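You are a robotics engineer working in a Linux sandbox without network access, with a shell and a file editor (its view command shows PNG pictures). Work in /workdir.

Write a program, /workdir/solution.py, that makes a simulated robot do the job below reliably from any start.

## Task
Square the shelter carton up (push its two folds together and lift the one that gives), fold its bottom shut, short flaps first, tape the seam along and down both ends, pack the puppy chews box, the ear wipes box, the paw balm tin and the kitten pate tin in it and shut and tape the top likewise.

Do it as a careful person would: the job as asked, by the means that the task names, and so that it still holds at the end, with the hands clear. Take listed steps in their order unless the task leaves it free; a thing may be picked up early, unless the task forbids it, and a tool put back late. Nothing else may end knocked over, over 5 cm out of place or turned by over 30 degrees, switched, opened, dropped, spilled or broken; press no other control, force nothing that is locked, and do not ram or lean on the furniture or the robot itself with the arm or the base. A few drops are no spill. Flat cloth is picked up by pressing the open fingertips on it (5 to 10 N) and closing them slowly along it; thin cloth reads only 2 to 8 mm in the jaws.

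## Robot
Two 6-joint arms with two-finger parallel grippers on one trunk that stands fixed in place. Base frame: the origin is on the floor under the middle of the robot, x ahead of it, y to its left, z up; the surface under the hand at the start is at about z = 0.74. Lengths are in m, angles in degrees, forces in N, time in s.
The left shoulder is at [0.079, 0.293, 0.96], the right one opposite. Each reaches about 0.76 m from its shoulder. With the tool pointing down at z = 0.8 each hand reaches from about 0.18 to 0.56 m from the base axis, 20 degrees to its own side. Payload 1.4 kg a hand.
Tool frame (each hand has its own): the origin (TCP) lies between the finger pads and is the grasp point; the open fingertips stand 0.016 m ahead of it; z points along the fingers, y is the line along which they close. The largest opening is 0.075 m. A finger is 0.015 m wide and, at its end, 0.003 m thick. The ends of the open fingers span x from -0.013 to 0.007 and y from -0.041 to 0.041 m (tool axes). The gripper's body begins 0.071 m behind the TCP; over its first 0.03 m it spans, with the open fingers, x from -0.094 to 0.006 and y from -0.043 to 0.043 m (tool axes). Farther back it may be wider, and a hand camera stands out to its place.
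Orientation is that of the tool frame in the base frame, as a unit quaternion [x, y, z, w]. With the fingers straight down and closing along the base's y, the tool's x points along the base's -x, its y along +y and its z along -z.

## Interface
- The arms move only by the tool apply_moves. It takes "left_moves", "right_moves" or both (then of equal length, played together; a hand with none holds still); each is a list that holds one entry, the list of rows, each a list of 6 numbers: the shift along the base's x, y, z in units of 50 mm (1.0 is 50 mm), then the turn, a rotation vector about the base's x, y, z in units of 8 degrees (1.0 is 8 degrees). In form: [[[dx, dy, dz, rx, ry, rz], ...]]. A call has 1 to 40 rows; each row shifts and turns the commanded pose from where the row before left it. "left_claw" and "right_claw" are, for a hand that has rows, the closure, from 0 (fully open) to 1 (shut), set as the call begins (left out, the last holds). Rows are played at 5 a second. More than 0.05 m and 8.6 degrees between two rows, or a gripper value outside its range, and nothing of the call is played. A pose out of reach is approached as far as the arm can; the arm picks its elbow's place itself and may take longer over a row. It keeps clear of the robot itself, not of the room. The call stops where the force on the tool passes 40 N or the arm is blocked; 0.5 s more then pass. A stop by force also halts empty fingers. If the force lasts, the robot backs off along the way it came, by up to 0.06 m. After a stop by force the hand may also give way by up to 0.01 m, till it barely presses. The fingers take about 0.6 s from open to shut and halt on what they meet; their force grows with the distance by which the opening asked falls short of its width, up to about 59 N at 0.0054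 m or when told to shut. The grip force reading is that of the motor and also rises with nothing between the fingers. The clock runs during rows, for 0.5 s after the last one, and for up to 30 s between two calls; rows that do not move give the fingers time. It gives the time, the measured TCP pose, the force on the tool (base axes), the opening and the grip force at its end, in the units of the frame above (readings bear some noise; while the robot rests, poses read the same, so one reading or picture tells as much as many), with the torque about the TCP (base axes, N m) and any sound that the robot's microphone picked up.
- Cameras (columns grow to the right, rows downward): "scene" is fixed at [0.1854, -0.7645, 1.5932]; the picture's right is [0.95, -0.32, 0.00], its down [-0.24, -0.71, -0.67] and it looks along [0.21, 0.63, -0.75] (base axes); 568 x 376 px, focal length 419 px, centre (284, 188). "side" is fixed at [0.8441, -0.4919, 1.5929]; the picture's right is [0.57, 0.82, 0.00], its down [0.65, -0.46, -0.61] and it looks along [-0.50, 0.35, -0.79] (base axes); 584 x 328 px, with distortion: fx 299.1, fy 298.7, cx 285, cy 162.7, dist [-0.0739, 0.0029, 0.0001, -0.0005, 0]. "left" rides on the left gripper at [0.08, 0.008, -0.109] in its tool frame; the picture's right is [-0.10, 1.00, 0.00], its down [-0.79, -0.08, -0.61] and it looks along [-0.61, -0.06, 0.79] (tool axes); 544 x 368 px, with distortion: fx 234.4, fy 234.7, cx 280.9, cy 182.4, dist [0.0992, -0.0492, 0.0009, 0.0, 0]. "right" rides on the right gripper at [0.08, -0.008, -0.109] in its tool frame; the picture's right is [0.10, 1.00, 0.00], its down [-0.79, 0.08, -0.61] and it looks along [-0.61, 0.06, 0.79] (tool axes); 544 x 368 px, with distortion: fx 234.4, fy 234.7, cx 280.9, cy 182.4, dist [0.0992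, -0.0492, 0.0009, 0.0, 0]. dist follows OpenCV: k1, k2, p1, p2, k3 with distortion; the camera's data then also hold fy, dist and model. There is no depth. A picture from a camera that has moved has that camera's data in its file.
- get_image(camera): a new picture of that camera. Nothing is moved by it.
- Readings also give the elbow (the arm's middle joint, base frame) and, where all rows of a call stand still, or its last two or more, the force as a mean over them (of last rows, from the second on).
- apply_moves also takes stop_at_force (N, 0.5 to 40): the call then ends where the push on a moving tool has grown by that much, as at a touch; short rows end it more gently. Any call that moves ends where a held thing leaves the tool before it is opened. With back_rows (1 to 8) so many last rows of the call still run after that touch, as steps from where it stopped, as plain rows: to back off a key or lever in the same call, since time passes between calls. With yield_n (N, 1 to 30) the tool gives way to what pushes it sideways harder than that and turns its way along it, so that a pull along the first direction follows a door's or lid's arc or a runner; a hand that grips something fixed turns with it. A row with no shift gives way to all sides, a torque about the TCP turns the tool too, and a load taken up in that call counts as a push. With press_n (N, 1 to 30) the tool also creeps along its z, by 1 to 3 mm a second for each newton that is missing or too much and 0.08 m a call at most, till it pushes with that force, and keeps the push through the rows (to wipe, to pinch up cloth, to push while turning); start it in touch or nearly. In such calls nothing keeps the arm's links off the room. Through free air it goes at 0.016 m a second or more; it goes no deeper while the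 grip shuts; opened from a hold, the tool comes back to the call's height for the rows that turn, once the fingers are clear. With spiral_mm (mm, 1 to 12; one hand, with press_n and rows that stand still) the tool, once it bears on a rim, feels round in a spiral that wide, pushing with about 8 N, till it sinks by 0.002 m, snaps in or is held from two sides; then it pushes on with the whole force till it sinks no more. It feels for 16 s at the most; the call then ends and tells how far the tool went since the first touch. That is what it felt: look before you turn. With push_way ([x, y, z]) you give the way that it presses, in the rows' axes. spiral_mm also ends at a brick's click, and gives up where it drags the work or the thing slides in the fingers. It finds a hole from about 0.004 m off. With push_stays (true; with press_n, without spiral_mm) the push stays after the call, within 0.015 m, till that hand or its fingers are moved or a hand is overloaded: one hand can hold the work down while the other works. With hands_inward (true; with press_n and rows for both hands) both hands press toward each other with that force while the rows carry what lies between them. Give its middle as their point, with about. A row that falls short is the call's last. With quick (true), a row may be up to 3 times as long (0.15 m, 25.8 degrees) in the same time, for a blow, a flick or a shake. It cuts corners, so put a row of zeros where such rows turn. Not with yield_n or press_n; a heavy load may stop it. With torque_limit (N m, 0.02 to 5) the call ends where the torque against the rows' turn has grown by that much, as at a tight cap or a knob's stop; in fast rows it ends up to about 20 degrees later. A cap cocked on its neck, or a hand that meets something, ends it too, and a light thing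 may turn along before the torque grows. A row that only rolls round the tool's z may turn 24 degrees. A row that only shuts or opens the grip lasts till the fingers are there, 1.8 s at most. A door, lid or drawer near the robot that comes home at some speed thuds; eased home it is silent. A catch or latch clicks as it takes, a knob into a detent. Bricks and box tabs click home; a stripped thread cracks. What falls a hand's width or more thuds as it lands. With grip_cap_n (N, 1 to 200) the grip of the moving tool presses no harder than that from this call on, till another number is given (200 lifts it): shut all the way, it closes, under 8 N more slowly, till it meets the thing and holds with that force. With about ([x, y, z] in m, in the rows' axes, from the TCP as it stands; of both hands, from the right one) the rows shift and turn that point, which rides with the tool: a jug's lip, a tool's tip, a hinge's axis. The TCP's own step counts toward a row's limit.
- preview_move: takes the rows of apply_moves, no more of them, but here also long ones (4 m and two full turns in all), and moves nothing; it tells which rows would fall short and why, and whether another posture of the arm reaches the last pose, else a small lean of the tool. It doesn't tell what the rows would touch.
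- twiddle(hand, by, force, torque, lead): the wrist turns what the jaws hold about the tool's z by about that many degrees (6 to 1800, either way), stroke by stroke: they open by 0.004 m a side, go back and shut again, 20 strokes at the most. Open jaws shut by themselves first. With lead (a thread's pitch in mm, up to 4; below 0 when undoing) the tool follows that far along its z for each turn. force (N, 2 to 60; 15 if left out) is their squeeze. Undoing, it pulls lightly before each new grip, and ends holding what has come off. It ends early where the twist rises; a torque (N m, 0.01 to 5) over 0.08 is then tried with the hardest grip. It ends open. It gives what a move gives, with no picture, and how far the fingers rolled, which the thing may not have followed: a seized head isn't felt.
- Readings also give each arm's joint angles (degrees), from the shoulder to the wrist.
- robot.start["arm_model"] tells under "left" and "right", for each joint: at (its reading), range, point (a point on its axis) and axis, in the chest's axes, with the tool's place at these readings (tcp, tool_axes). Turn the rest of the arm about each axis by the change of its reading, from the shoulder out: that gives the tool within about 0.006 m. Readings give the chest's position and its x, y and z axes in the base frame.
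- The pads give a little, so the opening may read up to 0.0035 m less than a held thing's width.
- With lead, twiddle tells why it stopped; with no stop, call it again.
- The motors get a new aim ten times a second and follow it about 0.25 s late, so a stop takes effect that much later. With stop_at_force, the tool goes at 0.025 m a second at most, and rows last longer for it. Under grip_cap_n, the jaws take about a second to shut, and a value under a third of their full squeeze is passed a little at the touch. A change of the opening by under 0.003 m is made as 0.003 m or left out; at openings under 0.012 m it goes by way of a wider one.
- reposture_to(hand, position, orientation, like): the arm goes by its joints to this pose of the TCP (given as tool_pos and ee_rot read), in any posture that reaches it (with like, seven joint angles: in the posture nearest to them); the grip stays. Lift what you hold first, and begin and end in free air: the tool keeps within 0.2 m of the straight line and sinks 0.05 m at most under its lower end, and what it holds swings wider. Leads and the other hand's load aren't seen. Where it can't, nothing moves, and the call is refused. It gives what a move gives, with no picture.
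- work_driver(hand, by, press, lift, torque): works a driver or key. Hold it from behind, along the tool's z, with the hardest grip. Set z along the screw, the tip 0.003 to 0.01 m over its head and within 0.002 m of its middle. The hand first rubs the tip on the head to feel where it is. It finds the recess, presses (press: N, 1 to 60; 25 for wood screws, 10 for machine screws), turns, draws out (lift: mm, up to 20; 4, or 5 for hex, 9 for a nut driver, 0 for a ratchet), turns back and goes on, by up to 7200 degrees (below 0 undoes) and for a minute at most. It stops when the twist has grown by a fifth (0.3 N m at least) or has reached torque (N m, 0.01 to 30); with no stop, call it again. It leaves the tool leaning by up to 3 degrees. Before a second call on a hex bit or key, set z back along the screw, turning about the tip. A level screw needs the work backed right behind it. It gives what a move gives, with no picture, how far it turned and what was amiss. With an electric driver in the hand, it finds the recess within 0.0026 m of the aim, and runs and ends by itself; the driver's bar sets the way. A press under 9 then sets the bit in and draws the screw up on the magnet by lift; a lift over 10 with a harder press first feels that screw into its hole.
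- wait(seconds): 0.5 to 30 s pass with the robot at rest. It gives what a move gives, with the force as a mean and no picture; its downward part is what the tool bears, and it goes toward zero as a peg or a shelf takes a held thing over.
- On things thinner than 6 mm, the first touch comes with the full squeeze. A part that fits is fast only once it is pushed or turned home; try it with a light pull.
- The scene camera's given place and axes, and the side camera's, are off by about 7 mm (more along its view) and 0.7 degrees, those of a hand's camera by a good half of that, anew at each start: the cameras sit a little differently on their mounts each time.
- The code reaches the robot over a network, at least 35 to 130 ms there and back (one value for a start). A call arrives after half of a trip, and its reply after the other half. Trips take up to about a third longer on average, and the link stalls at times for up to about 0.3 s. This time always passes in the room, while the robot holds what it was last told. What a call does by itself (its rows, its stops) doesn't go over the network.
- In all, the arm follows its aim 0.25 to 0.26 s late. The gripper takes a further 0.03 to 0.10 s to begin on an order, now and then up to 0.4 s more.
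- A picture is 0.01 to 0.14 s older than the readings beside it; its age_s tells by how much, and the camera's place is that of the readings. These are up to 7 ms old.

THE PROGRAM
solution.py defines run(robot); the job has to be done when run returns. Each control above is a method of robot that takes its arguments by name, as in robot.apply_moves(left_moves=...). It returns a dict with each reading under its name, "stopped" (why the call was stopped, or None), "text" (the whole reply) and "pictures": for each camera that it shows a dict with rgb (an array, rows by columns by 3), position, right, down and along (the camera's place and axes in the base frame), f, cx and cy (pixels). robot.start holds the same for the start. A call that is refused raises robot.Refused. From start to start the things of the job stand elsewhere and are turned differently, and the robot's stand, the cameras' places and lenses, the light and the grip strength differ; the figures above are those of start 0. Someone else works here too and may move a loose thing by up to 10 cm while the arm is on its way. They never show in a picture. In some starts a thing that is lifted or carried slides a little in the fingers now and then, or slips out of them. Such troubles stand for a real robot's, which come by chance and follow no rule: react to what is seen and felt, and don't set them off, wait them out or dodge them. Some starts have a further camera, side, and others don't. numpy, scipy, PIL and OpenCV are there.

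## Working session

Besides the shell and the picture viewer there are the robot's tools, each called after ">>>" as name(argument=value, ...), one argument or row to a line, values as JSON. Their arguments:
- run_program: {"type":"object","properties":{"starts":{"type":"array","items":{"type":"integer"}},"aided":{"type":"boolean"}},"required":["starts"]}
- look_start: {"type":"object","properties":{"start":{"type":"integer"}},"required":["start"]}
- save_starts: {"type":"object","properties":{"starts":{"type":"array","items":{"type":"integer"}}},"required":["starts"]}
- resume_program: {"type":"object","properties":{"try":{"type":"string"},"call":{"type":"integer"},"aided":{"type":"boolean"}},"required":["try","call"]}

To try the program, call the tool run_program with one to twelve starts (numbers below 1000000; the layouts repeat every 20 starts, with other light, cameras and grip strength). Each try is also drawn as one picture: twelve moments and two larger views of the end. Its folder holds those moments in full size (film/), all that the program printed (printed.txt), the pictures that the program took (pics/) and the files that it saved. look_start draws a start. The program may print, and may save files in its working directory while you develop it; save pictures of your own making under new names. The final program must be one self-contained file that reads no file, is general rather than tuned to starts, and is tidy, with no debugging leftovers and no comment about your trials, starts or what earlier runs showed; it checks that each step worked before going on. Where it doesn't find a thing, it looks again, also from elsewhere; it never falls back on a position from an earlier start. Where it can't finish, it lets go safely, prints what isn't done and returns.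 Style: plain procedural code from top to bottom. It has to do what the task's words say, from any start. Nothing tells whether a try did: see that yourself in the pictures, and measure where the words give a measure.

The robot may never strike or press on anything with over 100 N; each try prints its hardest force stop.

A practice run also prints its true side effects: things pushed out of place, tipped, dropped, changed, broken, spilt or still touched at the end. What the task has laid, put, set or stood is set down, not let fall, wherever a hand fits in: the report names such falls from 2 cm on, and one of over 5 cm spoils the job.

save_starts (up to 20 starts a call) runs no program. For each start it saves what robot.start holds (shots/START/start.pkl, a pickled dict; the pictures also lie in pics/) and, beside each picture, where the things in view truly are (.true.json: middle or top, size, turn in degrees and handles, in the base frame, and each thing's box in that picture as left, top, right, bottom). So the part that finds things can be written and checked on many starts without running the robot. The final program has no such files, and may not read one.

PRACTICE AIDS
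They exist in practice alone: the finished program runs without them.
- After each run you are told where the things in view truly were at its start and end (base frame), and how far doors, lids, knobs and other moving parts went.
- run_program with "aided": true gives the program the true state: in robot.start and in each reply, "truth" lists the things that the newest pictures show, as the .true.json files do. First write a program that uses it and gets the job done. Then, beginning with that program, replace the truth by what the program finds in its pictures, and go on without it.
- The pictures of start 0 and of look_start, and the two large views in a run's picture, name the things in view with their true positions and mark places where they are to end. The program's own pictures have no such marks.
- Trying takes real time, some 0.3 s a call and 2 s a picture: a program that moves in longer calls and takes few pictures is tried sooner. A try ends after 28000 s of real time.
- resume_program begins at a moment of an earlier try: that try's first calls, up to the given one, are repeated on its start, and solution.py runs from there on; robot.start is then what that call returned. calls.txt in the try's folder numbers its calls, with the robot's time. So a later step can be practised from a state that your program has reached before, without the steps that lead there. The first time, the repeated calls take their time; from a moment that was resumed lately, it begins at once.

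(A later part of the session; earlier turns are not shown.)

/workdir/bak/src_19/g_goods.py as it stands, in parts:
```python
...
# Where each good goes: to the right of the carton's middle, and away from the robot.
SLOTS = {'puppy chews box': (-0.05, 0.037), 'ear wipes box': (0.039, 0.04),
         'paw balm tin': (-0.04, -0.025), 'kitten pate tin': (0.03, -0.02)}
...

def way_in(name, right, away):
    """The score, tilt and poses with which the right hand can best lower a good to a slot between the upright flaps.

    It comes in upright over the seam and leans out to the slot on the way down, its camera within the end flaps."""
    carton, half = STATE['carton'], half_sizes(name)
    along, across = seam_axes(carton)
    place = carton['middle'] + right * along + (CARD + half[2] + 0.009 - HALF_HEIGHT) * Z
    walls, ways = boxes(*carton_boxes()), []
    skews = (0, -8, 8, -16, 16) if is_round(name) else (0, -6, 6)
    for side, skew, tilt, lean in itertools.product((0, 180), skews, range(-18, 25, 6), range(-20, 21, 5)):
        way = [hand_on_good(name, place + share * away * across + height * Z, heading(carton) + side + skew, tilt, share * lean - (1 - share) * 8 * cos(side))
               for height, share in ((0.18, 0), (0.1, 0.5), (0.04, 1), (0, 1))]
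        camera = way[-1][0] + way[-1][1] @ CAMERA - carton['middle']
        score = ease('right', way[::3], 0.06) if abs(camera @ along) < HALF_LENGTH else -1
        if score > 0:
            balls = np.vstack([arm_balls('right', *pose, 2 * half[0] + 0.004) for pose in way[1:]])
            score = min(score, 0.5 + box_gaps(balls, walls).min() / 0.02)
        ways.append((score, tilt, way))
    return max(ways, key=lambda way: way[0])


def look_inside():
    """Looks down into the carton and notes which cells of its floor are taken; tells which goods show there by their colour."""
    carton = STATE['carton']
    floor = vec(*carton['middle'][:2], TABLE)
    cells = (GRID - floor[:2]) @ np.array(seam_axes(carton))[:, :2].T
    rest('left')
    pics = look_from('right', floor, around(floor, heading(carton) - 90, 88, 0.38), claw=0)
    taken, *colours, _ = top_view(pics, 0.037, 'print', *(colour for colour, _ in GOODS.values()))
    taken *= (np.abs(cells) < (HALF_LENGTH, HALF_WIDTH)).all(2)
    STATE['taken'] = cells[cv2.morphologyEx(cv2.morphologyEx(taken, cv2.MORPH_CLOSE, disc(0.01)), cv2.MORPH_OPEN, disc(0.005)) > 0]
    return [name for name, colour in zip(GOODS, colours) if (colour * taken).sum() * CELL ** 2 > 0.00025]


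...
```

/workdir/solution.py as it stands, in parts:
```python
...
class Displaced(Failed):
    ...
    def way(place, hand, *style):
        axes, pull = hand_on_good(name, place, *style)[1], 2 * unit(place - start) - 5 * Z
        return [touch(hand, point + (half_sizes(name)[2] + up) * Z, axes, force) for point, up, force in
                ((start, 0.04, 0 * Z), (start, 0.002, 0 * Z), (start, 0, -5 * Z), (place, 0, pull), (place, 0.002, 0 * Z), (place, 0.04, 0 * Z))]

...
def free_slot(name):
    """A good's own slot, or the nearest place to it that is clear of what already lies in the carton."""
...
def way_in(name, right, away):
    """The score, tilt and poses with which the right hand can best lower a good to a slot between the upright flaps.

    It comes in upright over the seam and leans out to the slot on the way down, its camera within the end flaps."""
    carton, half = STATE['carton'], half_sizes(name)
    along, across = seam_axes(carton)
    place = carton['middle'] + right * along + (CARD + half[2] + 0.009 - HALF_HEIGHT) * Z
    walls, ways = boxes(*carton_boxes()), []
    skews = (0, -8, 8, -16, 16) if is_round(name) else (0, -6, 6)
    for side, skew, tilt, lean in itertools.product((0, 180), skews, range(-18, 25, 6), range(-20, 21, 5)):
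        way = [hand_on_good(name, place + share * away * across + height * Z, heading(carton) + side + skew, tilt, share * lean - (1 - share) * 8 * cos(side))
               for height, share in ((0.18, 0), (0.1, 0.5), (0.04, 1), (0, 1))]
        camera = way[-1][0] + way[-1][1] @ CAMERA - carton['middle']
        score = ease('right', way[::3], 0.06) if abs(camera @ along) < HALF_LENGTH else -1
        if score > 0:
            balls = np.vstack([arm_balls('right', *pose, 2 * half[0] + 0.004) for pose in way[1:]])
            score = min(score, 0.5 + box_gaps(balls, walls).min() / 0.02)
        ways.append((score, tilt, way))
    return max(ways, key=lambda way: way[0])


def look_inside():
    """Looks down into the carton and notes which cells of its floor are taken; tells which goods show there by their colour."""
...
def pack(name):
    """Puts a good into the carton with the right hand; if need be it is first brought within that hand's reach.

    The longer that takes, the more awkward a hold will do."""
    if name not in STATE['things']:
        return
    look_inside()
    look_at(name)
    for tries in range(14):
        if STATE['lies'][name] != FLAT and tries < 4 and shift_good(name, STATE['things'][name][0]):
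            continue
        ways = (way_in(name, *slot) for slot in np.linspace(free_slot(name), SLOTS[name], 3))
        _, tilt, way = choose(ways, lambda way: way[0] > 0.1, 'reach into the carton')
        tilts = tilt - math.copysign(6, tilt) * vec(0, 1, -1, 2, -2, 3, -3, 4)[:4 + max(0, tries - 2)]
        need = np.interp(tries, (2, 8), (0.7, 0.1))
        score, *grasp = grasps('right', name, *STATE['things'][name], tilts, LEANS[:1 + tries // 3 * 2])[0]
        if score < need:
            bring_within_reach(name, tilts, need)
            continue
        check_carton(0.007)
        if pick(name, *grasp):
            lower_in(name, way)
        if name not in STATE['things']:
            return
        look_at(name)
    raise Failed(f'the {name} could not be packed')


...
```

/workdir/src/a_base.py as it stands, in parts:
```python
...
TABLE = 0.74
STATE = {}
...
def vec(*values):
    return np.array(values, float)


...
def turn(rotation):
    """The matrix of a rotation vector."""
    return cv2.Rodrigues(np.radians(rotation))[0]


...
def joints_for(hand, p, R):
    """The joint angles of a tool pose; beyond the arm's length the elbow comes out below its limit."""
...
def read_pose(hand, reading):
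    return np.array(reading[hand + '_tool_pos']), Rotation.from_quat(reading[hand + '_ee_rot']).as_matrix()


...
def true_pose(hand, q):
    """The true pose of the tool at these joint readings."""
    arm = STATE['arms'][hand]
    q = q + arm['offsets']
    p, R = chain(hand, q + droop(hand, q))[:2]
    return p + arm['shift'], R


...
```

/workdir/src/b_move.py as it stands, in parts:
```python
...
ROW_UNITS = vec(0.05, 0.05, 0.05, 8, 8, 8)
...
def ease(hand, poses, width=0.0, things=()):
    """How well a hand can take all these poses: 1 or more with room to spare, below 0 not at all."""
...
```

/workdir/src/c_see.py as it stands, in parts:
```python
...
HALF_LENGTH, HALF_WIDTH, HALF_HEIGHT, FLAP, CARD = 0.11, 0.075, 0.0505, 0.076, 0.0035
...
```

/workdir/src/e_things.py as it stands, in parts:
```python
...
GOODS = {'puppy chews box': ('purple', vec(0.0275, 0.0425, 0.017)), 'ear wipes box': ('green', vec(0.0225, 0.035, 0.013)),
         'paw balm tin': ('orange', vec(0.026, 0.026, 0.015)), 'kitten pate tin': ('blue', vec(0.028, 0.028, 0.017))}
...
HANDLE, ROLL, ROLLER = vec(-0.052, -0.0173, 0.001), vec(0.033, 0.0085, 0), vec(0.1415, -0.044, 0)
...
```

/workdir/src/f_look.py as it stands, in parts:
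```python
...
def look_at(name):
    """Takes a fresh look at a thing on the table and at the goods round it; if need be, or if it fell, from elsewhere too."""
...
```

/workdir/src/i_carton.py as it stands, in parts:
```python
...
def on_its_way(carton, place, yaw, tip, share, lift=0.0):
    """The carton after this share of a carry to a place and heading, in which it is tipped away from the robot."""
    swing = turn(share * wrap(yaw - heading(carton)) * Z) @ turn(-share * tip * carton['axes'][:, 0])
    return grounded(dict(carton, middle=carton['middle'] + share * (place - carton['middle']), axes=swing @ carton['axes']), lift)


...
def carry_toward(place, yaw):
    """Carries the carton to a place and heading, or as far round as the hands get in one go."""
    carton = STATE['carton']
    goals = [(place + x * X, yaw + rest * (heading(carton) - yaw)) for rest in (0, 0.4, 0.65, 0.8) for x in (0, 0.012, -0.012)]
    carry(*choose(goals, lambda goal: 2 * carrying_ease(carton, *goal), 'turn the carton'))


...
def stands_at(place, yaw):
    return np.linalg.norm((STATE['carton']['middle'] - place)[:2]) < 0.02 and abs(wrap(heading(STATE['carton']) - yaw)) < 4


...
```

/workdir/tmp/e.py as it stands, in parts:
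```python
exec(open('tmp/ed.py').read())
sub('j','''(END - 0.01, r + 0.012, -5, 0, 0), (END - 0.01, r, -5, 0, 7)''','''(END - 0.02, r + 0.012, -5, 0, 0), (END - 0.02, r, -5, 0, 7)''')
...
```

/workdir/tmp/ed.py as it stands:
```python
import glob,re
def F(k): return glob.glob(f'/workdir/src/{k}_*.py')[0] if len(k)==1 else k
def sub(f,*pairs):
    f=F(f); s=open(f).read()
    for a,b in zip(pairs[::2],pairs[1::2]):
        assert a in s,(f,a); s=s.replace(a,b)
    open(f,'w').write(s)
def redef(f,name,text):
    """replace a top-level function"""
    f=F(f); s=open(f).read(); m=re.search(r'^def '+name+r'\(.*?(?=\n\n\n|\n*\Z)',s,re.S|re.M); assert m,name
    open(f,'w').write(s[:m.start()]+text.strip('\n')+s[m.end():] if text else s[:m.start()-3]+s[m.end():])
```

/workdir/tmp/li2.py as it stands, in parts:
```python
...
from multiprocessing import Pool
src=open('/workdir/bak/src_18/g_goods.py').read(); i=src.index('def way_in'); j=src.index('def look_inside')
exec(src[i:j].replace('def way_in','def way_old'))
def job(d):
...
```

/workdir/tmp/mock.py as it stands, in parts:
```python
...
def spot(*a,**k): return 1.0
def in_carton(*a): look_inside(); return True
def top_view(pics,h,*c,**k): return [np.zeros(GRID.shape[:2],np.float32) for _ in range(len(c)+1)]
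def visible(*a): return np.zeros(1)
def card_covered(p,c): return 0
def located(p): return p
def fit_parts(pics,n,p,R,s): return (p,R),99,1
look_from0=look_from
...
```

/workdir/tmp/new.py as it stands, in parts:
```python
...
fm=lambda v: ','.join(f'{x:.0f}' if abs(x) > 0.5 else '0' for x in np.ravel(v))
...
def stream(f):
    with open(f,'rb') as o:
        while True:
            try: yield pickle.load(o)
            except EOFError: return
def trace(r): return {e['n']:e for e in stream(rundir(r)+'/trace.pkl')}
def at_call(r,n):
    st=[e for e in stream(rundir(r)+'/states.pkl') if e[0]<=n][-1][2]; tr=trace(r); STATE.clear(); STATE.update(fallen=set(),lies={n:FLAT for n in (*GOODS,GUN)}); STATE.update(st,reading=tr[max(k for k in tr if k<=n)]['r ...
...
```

```bash
cd /workdir; cat src/h_gun.py src/j_tape.py; tail -32 runs/103_start604/calls.txt | cut -c1-110
```

```text
# ---------------------------------------------------------------- handling the tape gun

def hand_on_gun(p, R, facing, tilt=25, side=0, short=0.0):
    """The tool's pose on the gun's handle, or short of it; facing 1 puts the camera toward the roller, as taping needs it.

    A gun that stands on its edge is taken across its roll instead."""
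    axes = R @ turn(-side * X) @ frame(vec(tan(tilt), 0, -1), facing * X)
    hold = R @ ROLL - 0.035 * axes[:, 2] if abs(side) == 90 else R @ HANDLE
    return p + hold - short * axes[:, 2], axes


def carrying_gun(p, R, force=0 * Z):
    """The pose to aim at so that the held gun has this pose and its roller presses with this force."""
    place, axes = STATE['gun grasp']
    return loaded('right', p + R @ place, R @ axes, [(force, p + R @ ROLLER), (3.6 * Z, p + R @ [0.016, -0.004, 0])])


def gun_in_hand():
    (p, R), (place, axes) = tool('right'), STATE['gun grasp']
    return p - R @ axes.T @ place, R @ axes.T


def grip_gun(*style):
    """Takes the gun by its handle where it was last seen; tells whether the hand has it."""
    p, R = STATE['things'][GUN]
    pose, over = (hand_on_gun(p, R, *style, short=short) for short in (0, 0.075))
    width = HANDLE_WIDTH + 0.03 * abs(pose[1][:, 1] @ R[:, 2])
    travel('right', over, claw=claw_for(width + 0.042))
    if move({'right': [pose]}, step=0.016) and np.linalg.norm(tool('right')[0] - pose[0]) < 0.01:
        grip('right', 1, pause=4, grip_cap_n=200)
    if holds('right', width) and opening('right') < width + 0.005:
        STATE['gun grasp'] = hand_on_gun(0 * Z, np.eye(3), *style)
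        take_up('right', GUN, width, placed(GUN_BALLS, p, R))
        move({'right': [carrying_gun(p + 0.014 * Z, R)]}, step=0.015)
        return True
    grip('right', 0)
    move({'right': [over]})
    return False


def take_gun(facing):
    for _ in range(4):
        look_at(GUN)
        STATE.setdefault('gun home', STATE['things'][GUN])
        if grip_gun(facing):
            return
    raise Failed('the tape gun could not be taken')


def lift_gun(height):
    move({'right': [carrying_gun(*raised(gun_in_hand(), up)) for up in (0.01, height)]}, step=0.02)


def lay_gun(p, R):
    """Carries the gun, low over the table, to this pose and lets go of it there."""
    place, axes = STATE['gun grasp']
    pose = p + R @ place, R @ axes
    move({'right': [carrying_gun(p + 0.014 * Z, R)]}, step=0.02)
    move({'right': [pose]}, step=0.01)
    release(0.04)
    STATE['things'][GUN] = p, R
    move({'right': [(pose[0] - 0.075 * pose[1][:, 2], pose[1])]})


def fit_fallen_gun(pics):
    """The gun's pose, however it has come to rest, with the share of its outline that agrees.

    Its red handle gives a line in space; the gun is tried both ways along that line and at every roll about it."""
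    cloud, fits = [], []
    for height in np.arange(-0.07, 0.28, 0.01):
        red, seen = top_view(pics, height, 'red', ignored=carton_boxes())
        handle = (red * seen > 0.5 + 0.6 * seen) & on_work_strip(GRID, -0.1) & (GRID[..., 1] < 0.15)
        cloud += [(*cell, TABLE + height) for cell in GRID[handle]]
    if len(cloud) < 30:
        return STATE['things'][GUN], 0.0
    middle, line = np.median(cloud, 0), np.linalg.eigh(np.cov(np.transpose(cloud)))[1][:, 2]
    parts = coloured_parts(GUN) + [('amber', drum(0.05, (-0.024, 0.024), ROLL))]
    for way, side in itertools.product((line, -line), range(0, 360, 45)):
        R = frame(np.cross(way, Z), way) @ turn(side * X)
        end = middle + np.percentile((cloud - middle) @ way, 2) * way
        fits.append(fit_parts(pics, parts, end - R @ [-0.15, -0.0173, 0], R, vec(0.03, 0.03, 0.03, 30, 20, 20))[::2])
    return max(fits, key=lambda fit: fit[1])


def look_at_fallen_gun():
    rest('left')
    fell, home = STATE['things'][GUN][0], STATE['gun home'][0]
    for near, rise in ((fell, 70), ((fell + home) / 2, 60), (home - 0.08 * Y, 70), (home + 0.15 * Y, 80)):
        pics = [look_from('right', near, around(near, bearing_to('right', near) + aside, rise - abs(aside) / 5, 0.4), claw=0)[0]
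                for aside in (-70, 0, 70)]
        pose, share = fit_fallen_gun(pics + photograph('scene'))
        if share > 0.42:
            STATE['things'][GUN] = pose
            return pose
    raise Failed('the fallen tape gun is not found')


def landings(side):
    """Poses in which to let go of a gun that lies rolled over by this much, so that it settles a quarter turn nearer to its plate."""
    home, axes = STATE['gun home']
    rolls = sorted({share * side for share in (0.3, 0.45, 0.6)}, key=abs)
    poses = [(home + axes @ ROLL + depth * STATE['inward'] - R @ ROLL, R) for roll in rolls
             for R in (turn(yaw * Z) @ axes @ turn(roll * X) for yaw in sorted(range(-180, 180, 20), key=abs))
             for depth in (0, -0.04, 0.04)]
    rims = np.vstack([drum(0.052, (-GUN_HEIGHT, 0.024), ROLL), drum(0.016, (-GUN_HEIGHT, 0.024), ROLLER)])
    return [(p + (TABLE - (rims @ R.T + p)[:, 2].min()) * Z, R) for p, R in poses]


def rescue_gun():
    """Brings a gun that has fallen back to its place; where one grasp cannot do that, it is turned round or over by stages."""
    def handiness(pose, style):
        poses = [hand_on_gun(*raised(pose, up), *style, short=short) for up, short in ((0, 0), (0, 0.075), (0.05, 0))]
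        return ease('right', poses, 0.06, others)

    def score(plan):
        pose, style = plan
        clear = box_gaps(placed(GUN_BALLS, *pose), boxes(*TRUNK, STATE['room'][1], *others)).min()
        return min(styles[style], handiness(pose, style), clear / (0.003 if pose is goal else 0.03)) * (3 if pose is goal else 1)

    goal = STATE.get('gun park', STATE['gun home'])
    for _ in range(8):
        p, R = look_at_fallen_gun()
        side, others = 90 * round(atan(R[2, 1], R[2, 2]) / 90), things_about(GUN) + carton_boxes()
        styles = [(facing, tilt - 7 * facing, side) for tilt in (18, 32, 0, -14, -27 - 9 * (abs(side) == 90)) for facing in (-1, 1)]
        styles = {style: handiness((p, R), style) for style in styles}
        pose, style = choose(itertools.product([goal] * (side == 0) + landings(side), styles), score, 'take the fallen gun')
        if grip_gun(*style):
            lift_gun(0.035)
            travel('right', carrying_gun(*raised(pose, 0.05)))
            lay_gun(*pose)
            if pose is goal:
                return STATE['fallen'].remove(GUN)
    raise Failed('the fallen tape gun could not be laid straight')


def table_beside(point):
    """How far to the right of a point the table is seen to go on without a break."""
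    table, seen = top_view(STATE['last look'], 0.0, 'table')
    depth, aside = ((GRID - point[:2]) @ way[:2] for way in (STATE['inward'], np.cross(STATE['inward'], Z)))
    votes = (table - 0.15) * seen * (np.abs(depth + 0.05) < 0.1) * on_work_strip(GRID, 0.01)
    return next(far for far in np.arange(0.09, 2, CELL) if votes[np.abs(aside - far) < CELL].sum() <= 0) - 2 * CELL


def park_gun():
    """Lays the gun a little aside, and turned so that the hand can take it the way round that taping needs."""
    take_gun(-1)
    p, R = STATE['gun home']
    hub = p + R @ ROLL
    hub = hub - np.clip(min(hub[1] + 0.6, table_beside(hub) - 0.06), 0, 0.12) * np.cross(Z, STATE['inward'])
    poses = [(hub - nearer * STATE['inward'] - turn(yaw * Z) @ R @ ROLL, turn(yaw * Z) @ R)
             for nearer in (0, 0.03, -0.03, 0.06) for yaw in range(0, 100, 5)]

    def score(pose):
        farther = pose[0] - 0.012 * turn(bearing_to('right', pose[0]) * Z)[:, 0]
        grasps = [hand_on_gun(farther, pose[1], facing, short=short) for facing in (1, -1) for short in (0, 0.075)]
        clear = box_gaps(placed(GUN_BALLS, *pose), boxes(STATE['room'][1], *things_about(), *carton_boxes())).min()
        return min(ease('right', grasps, 0.06) / 1.5, clear / 0.005)

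    STATE['gun park'] = choose(poses, score, 'take the gun')
    lay_gun(*STATE['gun park'])


def put_gun_back():
    home, axes = STATE['gun home']
    for _ in range(3):
        take_gun(-1)
        lay_gun(home, axes)
        look_at(GUN)
        p, R = STATE['things'][GUN]
        if np.linalg.norm(p - home) < 0.025 and np.linalg.norm(turn_between(axes, R)) < 12:
            return rest('right')
    raise Failed('the tape gun does not lie where it was')


# ---------------------------------------------------------------- taping

END = HALF_LENGTH + CARD
TAIL = 0.052
LEADER = np.array([(x, y, z) for x, y in ((0.103, -0.007), (0.131, -0.049)) for z in (0.008, 0.024)])
LEAN = 54
BEYOND = 0.0045  # The roller runs this much nearer to the robot than the readings tell.
READY = END + ROLLER_RADIUS + 0.03, -0.02, -5


def seam_point(carton, right, away, up):
    """A point given from the middle of the shut flaps' outer face."""
    along, across = seam_axes(carton)
    return carton['middle'] + right * along + away * across + (HALF_HEIGHT + CARD / 2 + up) * Z


def gun_at(carton, right, up, lean):
    """The gun's pose with its roller at a point of the seam and its handle leaning to the left.

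    Low on the left wall it also cants away from the robot, which keeps the wrist off the trunk."""
    along = seam_axes(carton)[0]
    ahead, back = sin(lean) * along - cos(lean) * Z, cos(lean) * along + sin(lean) * Z
    point = seam_point(carton, right, BEYOND, up)
    cant = np.interp(point[2] - TABLE, (0.055, 0.1), (8, 0)) * (right < 0)
    R = turn(-cant * along) @ np.column_stack([ahead, back, np.cross(ahead, back)])
    return point - R @ ROLLER, R


def rolling(carton, right, up, lean, leftward=0, down=0):
    return carrying_gun(*gun_at(carton, right, up, lean), -leftward * seam_axes(carton)[0] - down * Z)


def roller_error(right, up):
    """By how much the roller is to the right of a point of the seam, beyond it and above it."""
    p, R = gun_in_hand()
    return np.array([*seam_axes(STATE['carton']), Z]) @ (p + R @ ROLLER - seam_point(STATE['carton'], right, BEYOND, up))


def roll(steps, steadying=None, corrections=2):
    """Takes the roller through steps, making up what the soft arm leaves over in the directions in which the roller is free.

    Where the roller first presses on a face, it feels where that face is. The left hand may push against it meanwhile.
    Tells whether the roller got through; if it is caught or goes astray, it is lifted off."""
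    carton, felt, trim = STATE['carton'], STATE['felt'], STATE['trim']
    for right, up, lean, leftward, down in steps:
        pressed = np.array([leftward != 0, False, down > 1])
        for left_over in range(corrections, -1, -1):
            aimed = dict(carton, middle=carton['middle'] + (felt + trim) @ [*seam_axes(carton), Z])
            ways = {'right': [rolling(aimed, right, up, lean, leftward, down)]}
            move(ways | {'left': [steadying(0.6 * leftward)]} if steadying else ways, step=0.006)
            error = roller_error(right, up) - felt
            if np.abs(error).max() > 0.03:
                lift_gun(0.1)
                return False
            if not left_over or np.abs(error[~pressed]).max() < 0.0045:
                break
            trim[~pressed] = np.clip(trim - 0.8 * np.clip(error, -0.012, 0.012), -0.02, 0.02)[~pressed]
        first = pressed & (felt == 0)
        felt[first] = np.clip(error - 0.0025 * X, -0.008, (0.008, 0, 0.014))[first]
    return True


def gauge_gun():
    """Measures with the left camera, from both sides of the seam, how the gun sits in the fingers.

    The free edge of the tape that runs to the roller tells most about that, so it counts several times."""
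    p, R = gun_in_hand()
    pics = [look_from('left', p, around(p, atan(-R[1, 1], -R[0, 1]) + aside, 25, 0.28), claw=0)[0] for aside in (-25, 25)]
    pics = [located(dict(pic, held={hand: EMPTY for hand in SIDE})) for pic in pics]
    for count in (0, 4):
        pose, agree, _ = fit_parts(pics, coloured_parts(GUN) + count * [('amber', LEADER)], p, R, vec(0.006, 0.004, 0.015, 0.1, 3, 1))
        if agree > 60:
            p, R = pose
    place, axes = tool('right')
    STATE['gun grasp'] = R.T @ (place - p), R.T @ axes


def holding(carton, up, force=0, rightward=0):
    """The left hand with a finger on each long flap, near their left ends."""
    along = seam_axes(carton)[0]
    return touch('left', seam_point(carton, -0.085, 0, up), frame(-Z + tan(35) * along, -along), rightward * along - force * Z)


def hold_flaps():
    carton = STATE['carton']
    travel('left', holding(carton, 0.082), claw=0)
    move({'left': [holding(carton, 0.047), holding(carton, 0.03, 6)]}, step=0.01)
    for up, force, claw in ((0.017, 11, 0.25), (0.005, 13, 0.5), (0.0, 13, 0.6)):
        move({'left': [holding(carton, up, force)]}, step=0.005, claw=claw, grip_cap_n=200)
    STATE['carton'] = with_flaps(carton, 90.0, 90.0)


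def last_edge():
    """The roller's steps to the left edge, round it without a load, and down the left wall."""
    r, lean = ROLLER_RADIUS, LEAN
    return [(-0.07, r, lean - 20, 0, 7), (0.008 - END, r, lean - 12, 0, 7), (0.004 - END, r + 0.003, lean - 10, 0, 0),
            (-END - r - 0.008, r + 0.002, lean - 4, 0, 0), (-END - r - 0.008, -0.011, lean, 0, 0),
            (-END - r, -0.011, lean, -7, 0.5), (-END - r, -TAIL, lean, -7, 0.5)]


def bracing(carton, style, up, force=0, rightward=0):
    """The shut left hand on the far flap, where it steadies the carton while the gun passes."""
    right, away, bearing, tilt, spin = style
    lean = turn(bearing * Z) @ seam_axes(carton)[0]
    return touch('left', seam_point(carton, right, away, up), frame(tan(tilt) * lean - Z, -lean) @ turn(spin * Z),
                 rightward * seam_axes(carton)[0] - force * Z)


def brace_style(carton):
    """The score and style of the best way to steady the carton; the robot keeps a wide gap between its arms."""
    guns = np.vstack([placed(GUN_BALLS, *gun_at(carton, *step[:3])) for step in last_edge()])
    arms = np.vstack([aimed_arm('right', rolling(carton, *step), HANDLE_WIDTH) for step in last_edge()])
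    walls = carton_boxes(carton)

    def score(style):
        pose = bracing(carton, style, 0.002)
        reach = min(ease('left', [pose, raised(pose, 0.03)], things=walls), freedom('left', bracing(carton, style, 0.002, 14)))
        if reach < 0:
            return reach - 9
        apart = ball_gap(aimed_arm('left', bracing(carton, style, 0.002, 14)), arms)
        return min(reach, ball_gap(arm_balls('left', *pose, 0.0), guns) / 0.022, (apart - 0.048) / 0.015, 3.5 + np.dot(style, (5, -10, 0, -0.025, 0)))

    styles = itertools.product((-0.06, -0.03, 0.0), (0.048, 0.059), range(-78, 1, 10), (45, 52, 59, 66, 72), range(-90, 31, 20))
    return max((score(style), style) for style in styles)


def taping_ease(carton):
    """How well both hands can tape a carton that stands like this, clear of the boards behind it."""
    STATE['gun grasp'] = hand_on_gun(0 * Z, np.eye(3), 1)
    score = min(*(freedom('right', rolling(carton, *step), HANDLE_WIDTH) for step in [READY] + last_edge()),
                0.5 + box_gaps(placed(GUN_BALLS, *gun_at(carton, *READY)), boxes(*STATE['room'][1:])).min() / 0.02)
    return min(score, brace_style(carton)[0] / 1.1) if score > 0 else score


def tape_right_half():
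    """Tapes up the right wall and on to the middle of the seam, while the left hand holds the flaps shut."""
    hold_flaps()
    carton, r = STATE['carton'], ROLLER_RADIUS
    STATE.update(felt=np.zeros(3), trim=np.zeros(3))
    through = roll([(END + r + 0.012, -TAIL, -5, 0, 0), (END + r, -TAIL, -5, 7, 0), (END + r, -0.01, -5, 7, 0), (END + r + 0.003, -0.008, -5, 0, 0),
                    (END + r, r + 0.01, -5, 0, 0), (END - 0.014, r + 0.012, -5, 0, 0), (END - 0.014, r, -5, 0, 7), (0.05, r, 0, 0, 7), (0.0, r, 5, 0, 7)],
                   functools.partial(holding, carton, 0, 13))
    p, R = tool('left')
    move({'left': [(p + 0.003 * Z, R), (p + 0.02 * Z, R)]}, step=0.005)
    move({'left': [(p + 0.06 * Z - 0.08 * seam_axes(carton)[0], R)]})
    rest('left')
    return through


def tape_left_half():
    """Tapes the rest of the seam and down the left wall, while the left hand steadies the carton."""
    carton, beside = STATE['carton'], -END - ROLLER_RADIUS
    STATE['felt'][0] = 0
    if not roll(last_edge()[:1]):
        return
    brace = functools.partial(bracing, carton, brace_style(carton)[1])
    travel('left', brace(0.03), claw=1)
    move({'left': [brace(0.002), brace(0.002, 14)]}, step=0.008)
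    steadying = functools.partial(brace, 0.002, 14)
    through = roll(last_edge()[1:3], steadying, corrections=0) and roll(last_edge()[3:] + [(beside - 0.012, -TAIL, LEAN, 0, 0)], steadying)
    move({'left': [brace(0.002), brace(0.04)]}, step=0.01)
    rest('left')
    if through:
        move({'right': [rolling(carton, beside - 0.03, 0.06, LEAN), rolling(carton, -END, 0.09, 20)]}, step=0.025)


def lay_tape():
    take_gun(1)
    lift_gun(0.06)
    travel('right', rolling(STATE['carton'], *READY))
    check_carton()
    gauge_gun()
    if tape_right_half():
        tape_left_half()
    travel('right', carrying_gun(*raised(STATE['gun park'], 0.07)))
    lay_gun(*STATE['gun park'])


def bare_spots(carton):
    """How many points of the seam, and of the end walls below it, look like the card beside them."""
    along, wall = seam_axes(carton)[0], seam_point(carton, END, 0, -0.03)
    eyes = [eye for eye in around(wall, heading(carton) - 105, 40, 0.24) if unit(eye - wall) @ along > 0.42]
    pics, count = STATE['last look'] + look_from('right', wall, eyes, claw=0), 0
    spots = [(right, 0, Z) for right in np.linspace(-0.095, 0.095, 15)]
    spots += [(side * END, -down, side * along) for side in (1, -1) for down in (0.012, 0.022, 0.032, 0.042)]
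    for right, up, normal in spots:
        points = np.array([seam_point(carton, right, away, up) for away in (-0.012, 0.012, -0.045, 0.045)])
        contrasts = [abs(sample(pic[channel], project(pic, points)).ravel() @ [0.5, 0.5, -0.5, -0.5]) for pic in pics for channel in ('warm', 'light')
                     if unit(pic['eye'][0] - points[0]) @ normal > 0.3 and visible(pic, points).all()]
        count += max(contrasts, default=1) < 0.075
    return count


def tape_seam():
    for _ in range(3):
        stand_at(*STATE['taping stand'])
        lay_tape()
        carton = look_at_carton(STATE['carton'], with_flaps(STATE['carton'], long=50.0))
        shut = carton[upper_end(carton)][:2].min() > 75
        if shut and bare_spots(carton) < 2:
            return
    if not shut:
        raise Failed('the tape does not hold the flaps')
    print(f'The tape holds the {upper_end(carton)} shut, but part of the seam still looks bare.')
249 500.8 s apply_moves
250 500.9 s get_image
251 500.9 s get_image
252 508.5 s apply_moves
253 509.3 s apply_moves
254 509.3 s get_image
255 511.9 s apply_moves
256 512.6 s apply_moves
257 512.7 s get_image
258 515.7 s apply_moves
259 516.4 s apply_moves
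260 516.5 s get_image
261 516.5 s get_image
262 524.4 s apply_moves
263 524.4 s get_image
264 526.6 s apply_moves
265 526.6 s get_image
266 529.0 s apply_moves
267 529.0 s get_image
268 529.1 s get_image
269 541.3 s apply_moves
270 544.8 s apply_moves
271 544.9 s get_image
272 546.6 s apply_moves
273 546.7 s get_image
274 548.6 s apply_moves
275 548.7 s get_image
276 548.7 s get_image
277 554.4 s apply_moves
278 555.3 s apply_moves
279 556.3 s apply_moves
280 560.9 s apply_moves
```

View /workdir/runs/103_start604/film.png

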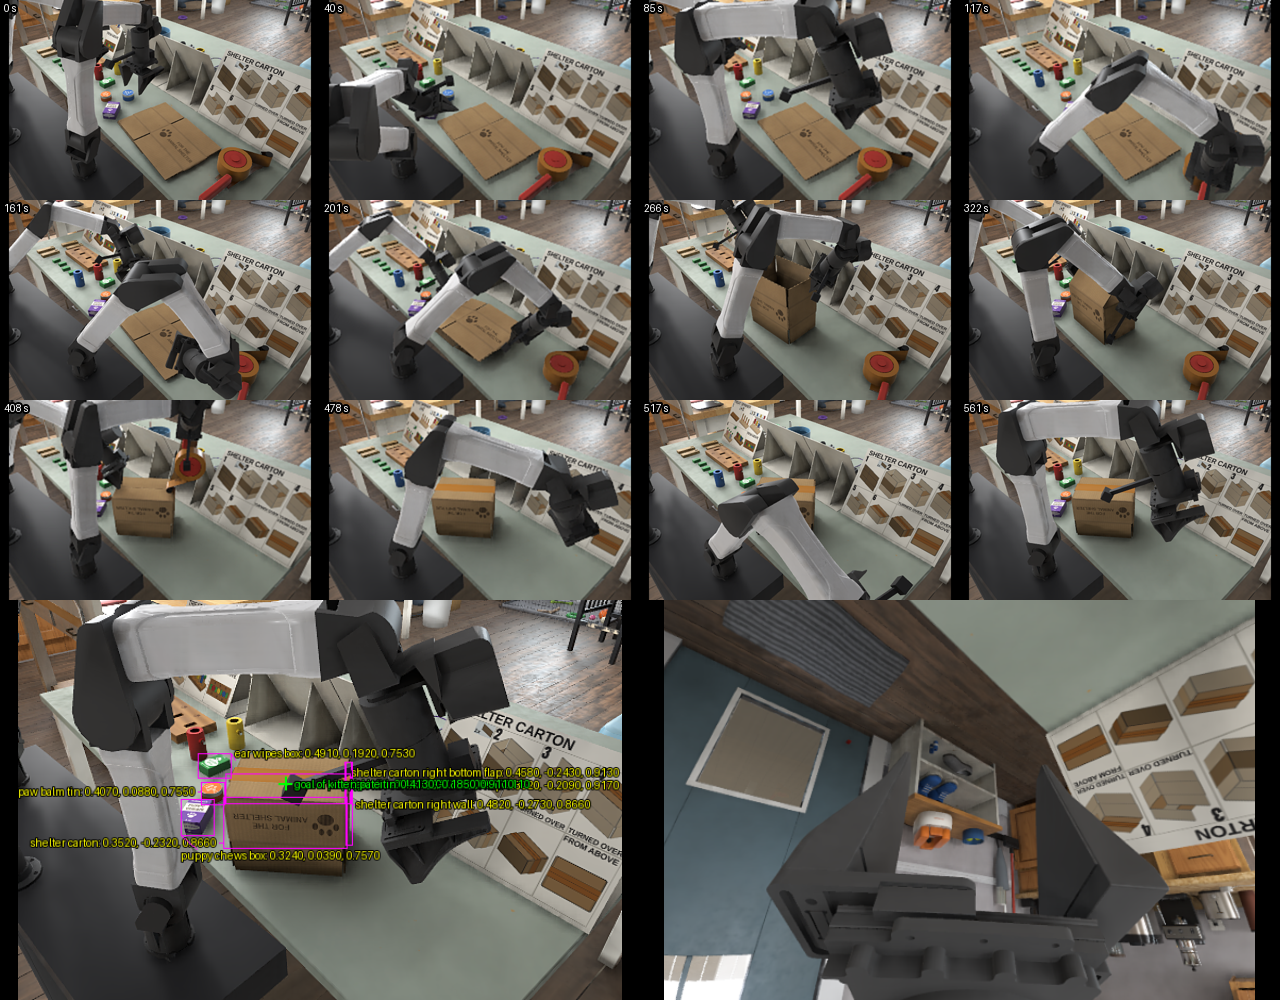

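```bash
cd /workdir; diff -rq src bak/src_19; ls runs/103_start604 runs/103_start604/film; ls runs/103_start604/pics | grep png | tail -26 | tr '\n' ' '; sed -n 222,250p runs/103_start604/calls.txt | tr '\n' ';'; echo; cat tmp/fin.py
```

```text
runs/103_start604:
calls.txt
film
film.png
pics
printed.txt
solution.py

runs/103_start604/film:
00_0s.png
01_40s.png
02_85s.png
03_117s.png
04_161s.png
05_201s.png
06_266s.png
07_322s.png
08_408s.png
09_478s.png
10_517s.png
11_561s.png
206_left.png 208_right.png 209_scene.png 211_right.png 219_scene.png 221_left.png 223_left.png 271_right.png 273_left.png 274_scene.png 278_right.png 281_right.png 284_right.png 285_scene.png 288_right.png 291_right.png 294_right.png 295_scene.png 297_right.png 299_right.png 301_right.png 302_scene.png 305_right.png 307_right.png 309_right.png 310_scene.png 222 450.8 s apply_moves;223 451.8 s apply_moves;224 453.8 s apply_moves;225 455.6 s apply_moves;226 456.4 s apply_moves;227 458.3 s apply_moves;228 460.3 s apply_moves;229 462.6 s apply_moves;230 467.6 s apply_moves;231 470.6 s apply_moves;232 476.4 s apply_moves;233 477.8 s apply_moves;234 478.5 s apply_moves;235 480.8 s apply_moves;236 481.6 s apply_moves;237 481.6 s get_image;238 486.2 s apply_moves;239 486.3 s get_image;240 486.3 s get_image;241 491.1 s apply_moves;242 494.5 s apply_moves;243 495.3 s apply_moves;244 495.3 s get_image;245 496.7 s apply_moves;246 497.5 s apply_moves;247 497.5 s get_image;248 500.1 s apply_moves;249 500.8 s apply_moves;250 500.9 s get_image;
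exec(open('/workdir/tmp/new.py').read())
def final_pics(run,names,start):
    """pictures of a final-build run, arms reconstructed from the hand cameras among names"""
    st=load_start(start); rd=dict(STATE['reading']); raws={}
    for n in names:
        f=f'{rundir(run)}/pics/{n}'; raws[n]=r=dict(json.load(open(f+'.json')),rgb=cv2.imread(f+'.png')[...,::-1].copy()); h=n.split('_')[1]
        if h in SIDE:
            cam=lambda r:(np.array(r['position']),np.column_stack([r['right'],r['down'],r['along']]))
            (c0,A0),(c,A),(p0,R0)=cam(st['pictures'][h]),cam(r),read_pose(h,st); D=A@A0.T
            rd[h+'_tool_pos']=c+D@(p0-c0); rd[h+'_ee_rot']=Rotation.from_matrix(D@R0).as_quat(); rd[h+'_gripper_width']=0.0
    STATE['reading']=rd
    return [prepared(n.split('_')[1],raws[n]) for n in names]
def drawn(pic,c):
    im=pic['rgb'][...,::-1].copy()
    for q in outline(pic,panels(c))[1]: cv2.circle(im,tuple(map(int,q)),2,(0,0,255),-1)
    for q in match_outline(pic,panels(c),4)[1]: cv2.circle(im,tuple(map(int,q)),2,(0,255,0),-1)
    return im
```

View /workdir/runs/103_start605/film.png

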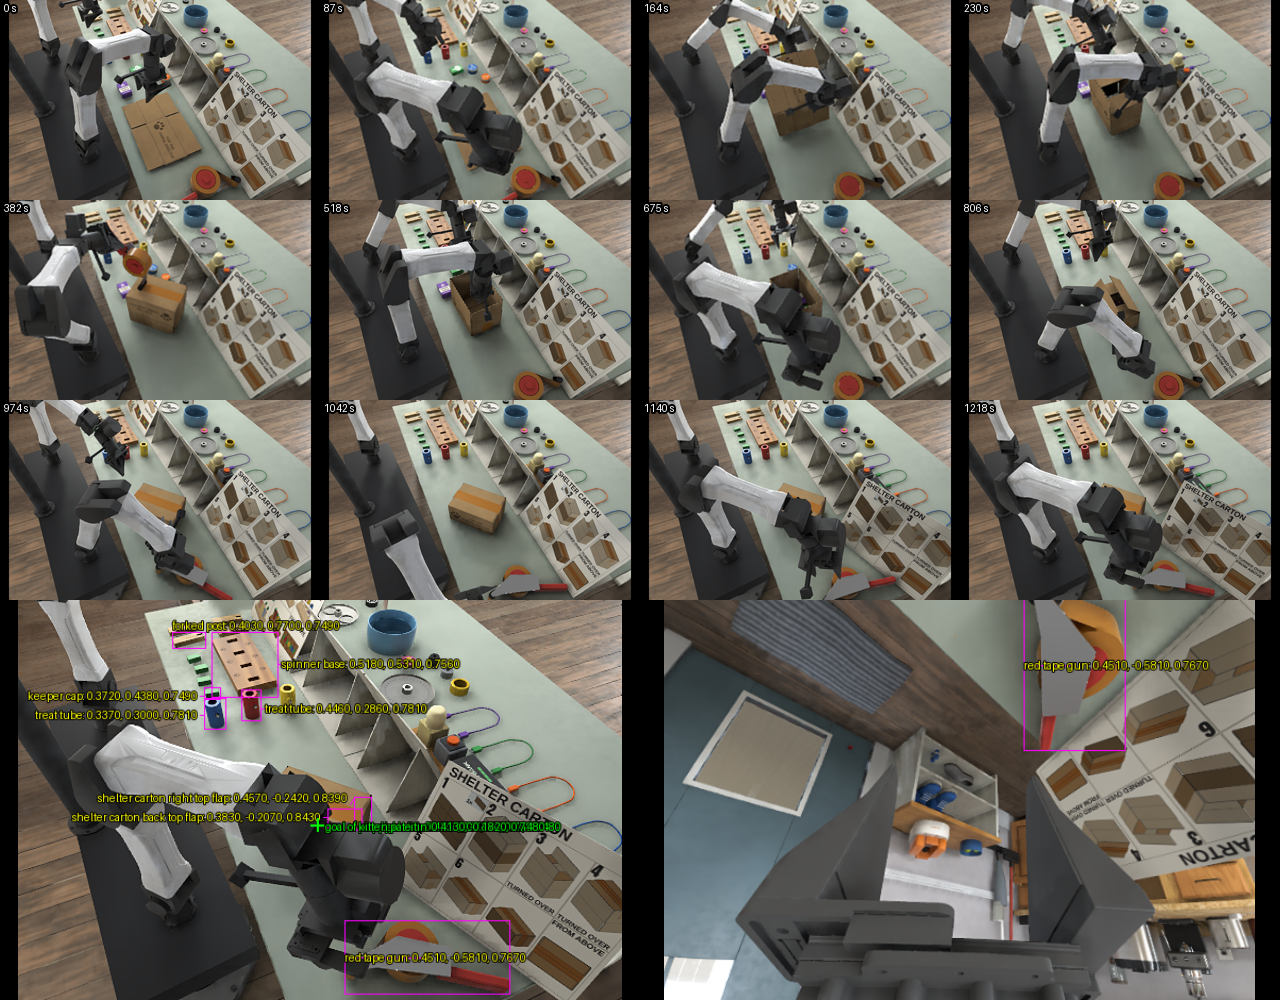

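```bash
cd /workdir && nproc; cat > tmp/li5.py <<'E'
exec(open('/workdir/tmp/new.py').read())
src=open('/workdir/bak/src_18/g_goods.py').read(); i=src.index('def way_in'); j=src.index('def look_inside')
exec(src[i:j].replace('def way_in','def way_old'))
at_call('100_528',376); c0=STATE['carton']; print('bench',fm(STATE['bench']*1000))
STATE['carton']=on_its_way(c0,vec(0.373,-0.157,0),-18,0,1); n='ear wipes box'
print('608: old %.2f new %.2f'%(way_old(n,*SLOTS[n])[0],way_in(n,*SLOTS[n])[0]))
for x,y in ((0.35,-0.17),(0.375,-0.16),(0.375,-0.12)):
    for h in (-18,-5,8,20):
        STATE['carton']=on_its_way(c0,vec(x,y,0),h,0,1)
        print(x,y,h,[round(way_in(n,*SLOTS[n])[0],2) for n in GOODS],flush=True)
E
time python3 tmp/li5.py
```

```text
2
bench 349,-172,740
608: old 0.43 new 0.24
0.35 -0.17 -18 [np.float64(0.54), np.float64(0.24), np.float64(0.72), np.float64(0.33)]
0.35 -0.17 -5 [np.float64(0.54), np.float64(0.72), np.float64(0.6), np.float64(0.33)]
0.35 -0.17 8 [np.float64(0.77), np.float64(0.86), np.float64(0.48), np.float64(0.39)]
0.35 -0.17 20 [np.float64(0.71), np.float64(0.86), np.float64(0.4), np.float64(0.4)]
0.375 -0.16 -18 [np.float64(0.54), np.float64(0.27), np.float64(0.72), np.float64(0.33)]
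0.375 -0.16 -5 [np.float64(0.54), np.float64(0.72), np.float64(0.6), np.float64(0.33)]
0.375 -0.16 8 [np.float64(0.77), np.float64(0.86), np.float64(0.48), np.float64(0.39)]
0.375 -0.16 20 [np.float64(0.72), np.float64(0.86), np.float64(0.4), np.float64(0.4)]
0.375 -0.12 -18 [np.float64(0.54), np.float64(0.06), np.float64(0.78), np.float64(0.33)]
0.375 -0.12 -5 [np.float64(0.54), np.float64(0.29), np.float64(0.64), np.float64(0.33)]
0.375 -0.12 8 [np.float64(0.77), np.float64(0.86), np.float64(0.49), np.float64(0.39)]
0.375 -0.12 20 [np.float64(0.77), np.float64(0.86), np.float64(0.4), np.float64(0.39)]
real	0m42.949s
user	0m42.105s
sys	0m0.140s
```

```bash
cd /workdir && cat > tmp/e1.py <<'E'
exec(open('tmp/ed.py').read())
sub('g',"""        score = ease('right', way[::3], 0.06) if abs(camera @ along) < HALF_LENGTH else -1
""","""        score = min(ease('right', way[::3], 0.06), 1 if abs(camera @ along) < HALF_LENGTH else 0.12)
""","on the way down, its camera within the end flaps.","on the way down, its camera best within the end flaps.",
"""    look_inside()
    look_at(name)
""","""    look_inside()
    if way_in(name, *free_slot(name))[0] < 0.28 and not stands_at(STATE['bench'], 0):
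        with contextlib.suppress(NoPosture):
            carry_toward(STATE['bench'], 0)
    look_at(name)
""","""    \"\"\"Puts a good into the carton with the right hand; if need be it is first brought within that hand's reach.
""","""    \"\"\"Puts a good into the carton with the right hand; if need be both are first brought within that hand's reach.
""")
E
python3 tmp/e1.py; grep -i -l "gun slips" runs/*/sum.txt runs/*/log.txt 2>/dev/null | tr '\n' ' '; grep -i -B2 -A3 "slip" runs/100_start519/sum.txt | cut -c1-200 | tail -14
```

```text
   62 SLIPPED puppy chews box
[4@81][5@128][6@151][7@162][8@174][9@194]   207 gauge -3,0,3,1,-3 -> -3,3,3,2,1
[10@252][11@275][12@297][13@326]   *348 travel wipes slid 80,15,228
   !348 travel stopped: stopped in row 12 (right hand): the held thing left the tool; heard: thud
   348 SLIPPED ear wipes box
   360 not seen in carton
[14@399][15@418]   !433 lower_in stopped: stopped in row 5 (right hand): the force on the tool changed 
   438 inside ['chews', 'wipes', 'balm', 'pate'] 135cm2 chews -54,45,7 wipes 34,46,7 balm -44,-26,7 pate 51,-18,7
[16@438][17@457][18@471][19@492]   *500 travel tape slid -127,19,88
   !500 travel stopped: stopped in row 9 (right hand): the held thing left the tool; 
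   500 SLIPPED tape gun
   508 look 0.56 err -2,1,3 y0 s-1 f3,7,2,2 TRUE C 386,-187,792 y36 p90 r0 s90 b90,90,90,90 t45,44,86,86
   546 gauge -3,0,2,0,-4 -> -2,2,3,3,3
[20@594]END @607 t1270
```

```bash
cd /workdir && cat > tmp/gs.py <<'E'
exec(open('/workdir/tmp/new.py').read())
tot=0
for d in sorted(glob.glob('/workdir/runs/0[5-9]*_start*')+glob.glob('/workdir/runs/100_start*')):
    if not os.path.exists(d+'/trace.pkl'): continue
    try: tr={e['n']:e for e in stream(d+'/trace.pkl')}
    except Exception: continue
    tot+=len(tr)>400
    for n,e in tr.items():
        s=e['r'].get('stopped')
        if s and n-1 in tr and 0.018<tr[n-1]['r']['right_gripper_width']<0.026 and tr[n-1]['r']['right_grip_force']>30 and e['r']['right_gripper_width']<0.015:
            r0,r=tr[n-1]['r'],e['r']; p,R=read_pose('right',r)
            print(d[14:],n,'rows',len(e['k'].get('right_moves',[[]])[0]),'from',fm(np.array(r0['right_tool_pos'])*1000),'at',fm(p*1000),'z',fm(R[:,2]*100),'y',fm(R[:,1]*100),'F0',fm(r0['right_contact_force']),s[:90])
print(tot)
E
time python3 tmp/gs.py
```

```text
083_start50 416 rows 4 from 393,-657,785 at 398,-656,849 z 44,18,-88 y 38,-93,0 F0 1,-2,-5 stopped in row 4 (right hand): the held thing left the tool; the commanded pose is now the
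091_start208 184 rows 4 from 303,-610,777 at 306,-610,830 z 38,15,-91 y 37,-93,0 F0 0,-1,-4 stopped in row 4 (right hand): the held thing left the tool; the commanded pose is now the
092_start415 191 rows 35 from 362,-635,846 at 485,-460,1016 z 69,43,-58 y -32,90,29 F0 0,0,-4 stopped in row 30 (right hand): the held thing left the tool; the commanded pose is now th
100_start519 500 rows 32 from 331,-657,849 at 355,-601,899 z 58,11,-81 y 73,-50,46 F0 1,-1,-5 stopped in row 9 (right hand): the held thing left the tool; the commanded pose is now the
37
real	0m7.378s
user	0m3.471s
sys	0m0.230s
```

```bash
cd /workdir && cat > tmp/gr.py <<'E'
exec(open('/workdir/tmp/new.py').read())
for r in sys.argv[1:]:
    tr=trace(r)
    for n,e in tr.items():
        rows=e['k'].get('right_moves',[[]])[0]
        if n-1 in tr and len(rows)>17 and 0.018<tr[n-1]['r']['right_gripper_width']<0.026 and tr[n-1]['r']['right_grip_force']>30 and np.linalg.norm(np.array(rows)[:,3:],axis=1).mean()>0.4:
            at_call(r,n-1); p,R=read_pose('right',tr[n-1]['r']); pl,ax=STATE['gun grasp']; out=[]
            for k,row in enumerate(np.array(rows)*ROW_UNITS):
                p,R=p+row[:3],turn(row[3:])@R
                if k%(len(rows)//6)==0 or k==len(rows)-1:
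                    P,Q=true_pose('right',joints_for('right',p,R)); G=Q@ax.T; c=P-G@pl+G@ROLL
                    out.append(f"d{(c-STATE['edge'])@STATE['inward']*100:.0f} y{c[1]*100:.0f} h{(c[2]-TABLE)*100:.0f} t{np.degrees(np.arccos(G[2,2])):.0f}")
            print(r,n,len(rows),' | '.join(out))
E
python3 tmp/gr.py 100_525 100_528 100_521 100_512
```

```text
100_525 169 35 d24 y-59 h10 t3 | d22 y-53 h12 t17 | d19 y-50 h13 t32 | d17 y-49 h12 t47 | d16 y-51 h12 t60 | d18 y-54 h12 t70 | d30 y-46 h19 t85 | d37 y-35 h26 t96
100_525 211 35 d15 y-12 h38 t89 | d19 y-19 h34 t84 | d21 y-27 h31 t77 | d21 y-34 h31 t68 | d21 y-42 h32 t57 | d24 y-49 h26 t38 | d25 y-55 h18 t19 | d24 y-60 h11 t6
100_525 422 26 d23 y-59 h12 t5 | d23 y-57 h15 t27 | d22 y-56 h17 t47 | d23 y-56 h19 t65 | d26 y-50 h18 t75 | d30 y-45 h18 t85 | d35 y-38 h19 t94 | d36 y-35 h19 t95
100_525 463 35 d15 y-12 h31 t90 | d20 y-19 h29 t87 | d22 y-27 h29 t83 | d23 y-35 h31 t77 | d22 y-44 h32 t67 | d25 y-50 h26 t45 | d25 y-56 h18 t22 | d24 y-60 h11 t6
100_528 191 30 d22 y-56 h10 t3 | d20 y-52 h11 t20 | d18 y-51 h11 t37 | d16 y-53 h11 t52 | d21 y-52 h14 t68 | d29 y-47 h20 t85 | d34 y-39 h26 t95
100_528 231 37 d19 y-14 h38 t90 | d25 y-20 h37 t90 | d28 y-29 h38 t90 | d27 y-40 h42 t90 | d25 y-50 h38 t74 | d26 y-55 h25 t38 | d23 y-56 h10 t5
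100_528 487 24 d22 y-56 h11 t7 | d22 y-55 h15 t30 | d21 y-56 h19 t53 | d22 y-56 h22 t72 | d26 y-51 h20 t81 | d30 y-45 h19 t90 | d34 y-40 h19 t95
100_528 527 35 d19 y-14 h30 t89 | d23 y-20 h28 t84 | d25 y-28 h27 t79 | d25 y-36 h28 t72 | d23 y-43 h30 t63 | d25 y-48 h24 t42 | d24 y-53 h17 t20 | d23 y-56 h10 t5
100_521 214 32 d24 y-57 h12 t6 | d24 y-53 h23 t35 | d22 y-47 h31 t63 | d19 y-39 h37 t90 | d24 y-42 h33 t93 | d32 y-42 h30 t94 | d36 y-34 h27 t95 | d36 y-32 h26 t95
100_521 254 40 d7 y-9 h39 t90 | d22 y-24 h37 t87 | d30 y-40 h35 t84 | d31 y-52 h34 t81 | d26 y-57 h30 t75 | d26 y-57 h20 t57 | d25 y-56 h15 t37 | d25 y-56 h13 t27
100_521 505 30 d25 y-57 h11 t6 | d29 y-55 h15 t30 | d31 y-51 h18 t54 | d32 y-47 h22 t77 | d34 y-43 h23 t89 | d36 y-39 h21 t94 | d36 y-33 h19 t95
100_521 547 40 d8 y-9 h31 t89 | d22 y-25 h30 t86 | d30 y-41 h29 t83 | d31 y-52 h28 t80 | d26 y-57 h25 t74 | d24 y-56 h17 t56 | d24 y-55 h12 t33 | d24 y-56 h11 t21
100_512 195 35 d17 y-58 h10 t3 | d14 y-53 h12 t18 | d11 y-50 h13 t33 | d8 y-50 h13 t47 | d8 y-52 h12 t60 | d10 y-55 h13 t70 | d21 y-45 h19 t84 | d27 y-35 h26 t95
100_512 236 35 d5 y-11 h38 t90 | d7 y-10 h34 t88 | d11 y-10 h34 t81 | d17 y-14 h36 t69 | d23 y-23 h37 t55 | d26 y-37 h28 t36 | d23 y-51 h18 t18 | d18 y-60 h10 t6
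100_512 512 26 d17 y-58 h11 t6 | d17 y-56 h16 t29 | d16 y-56 h20 t51 | d16 y-55 h23 t70 | d19 y-50 h21 t78 | d22 y-44 h19 t87 | d26 y-37 h19 t93 | d26 y-35 h19 t95
100_512 552 34 d5 y-10 h30 t90 | d7 y-10 h26 t87 | d11 y-10 h26 t80 | d16 y-13 h28 t68 | d22 y-22 h30 t54 | d25 y-36 h23 t36 | d22 y-50 h16 t18 | d17 y-59 h10 t6
```

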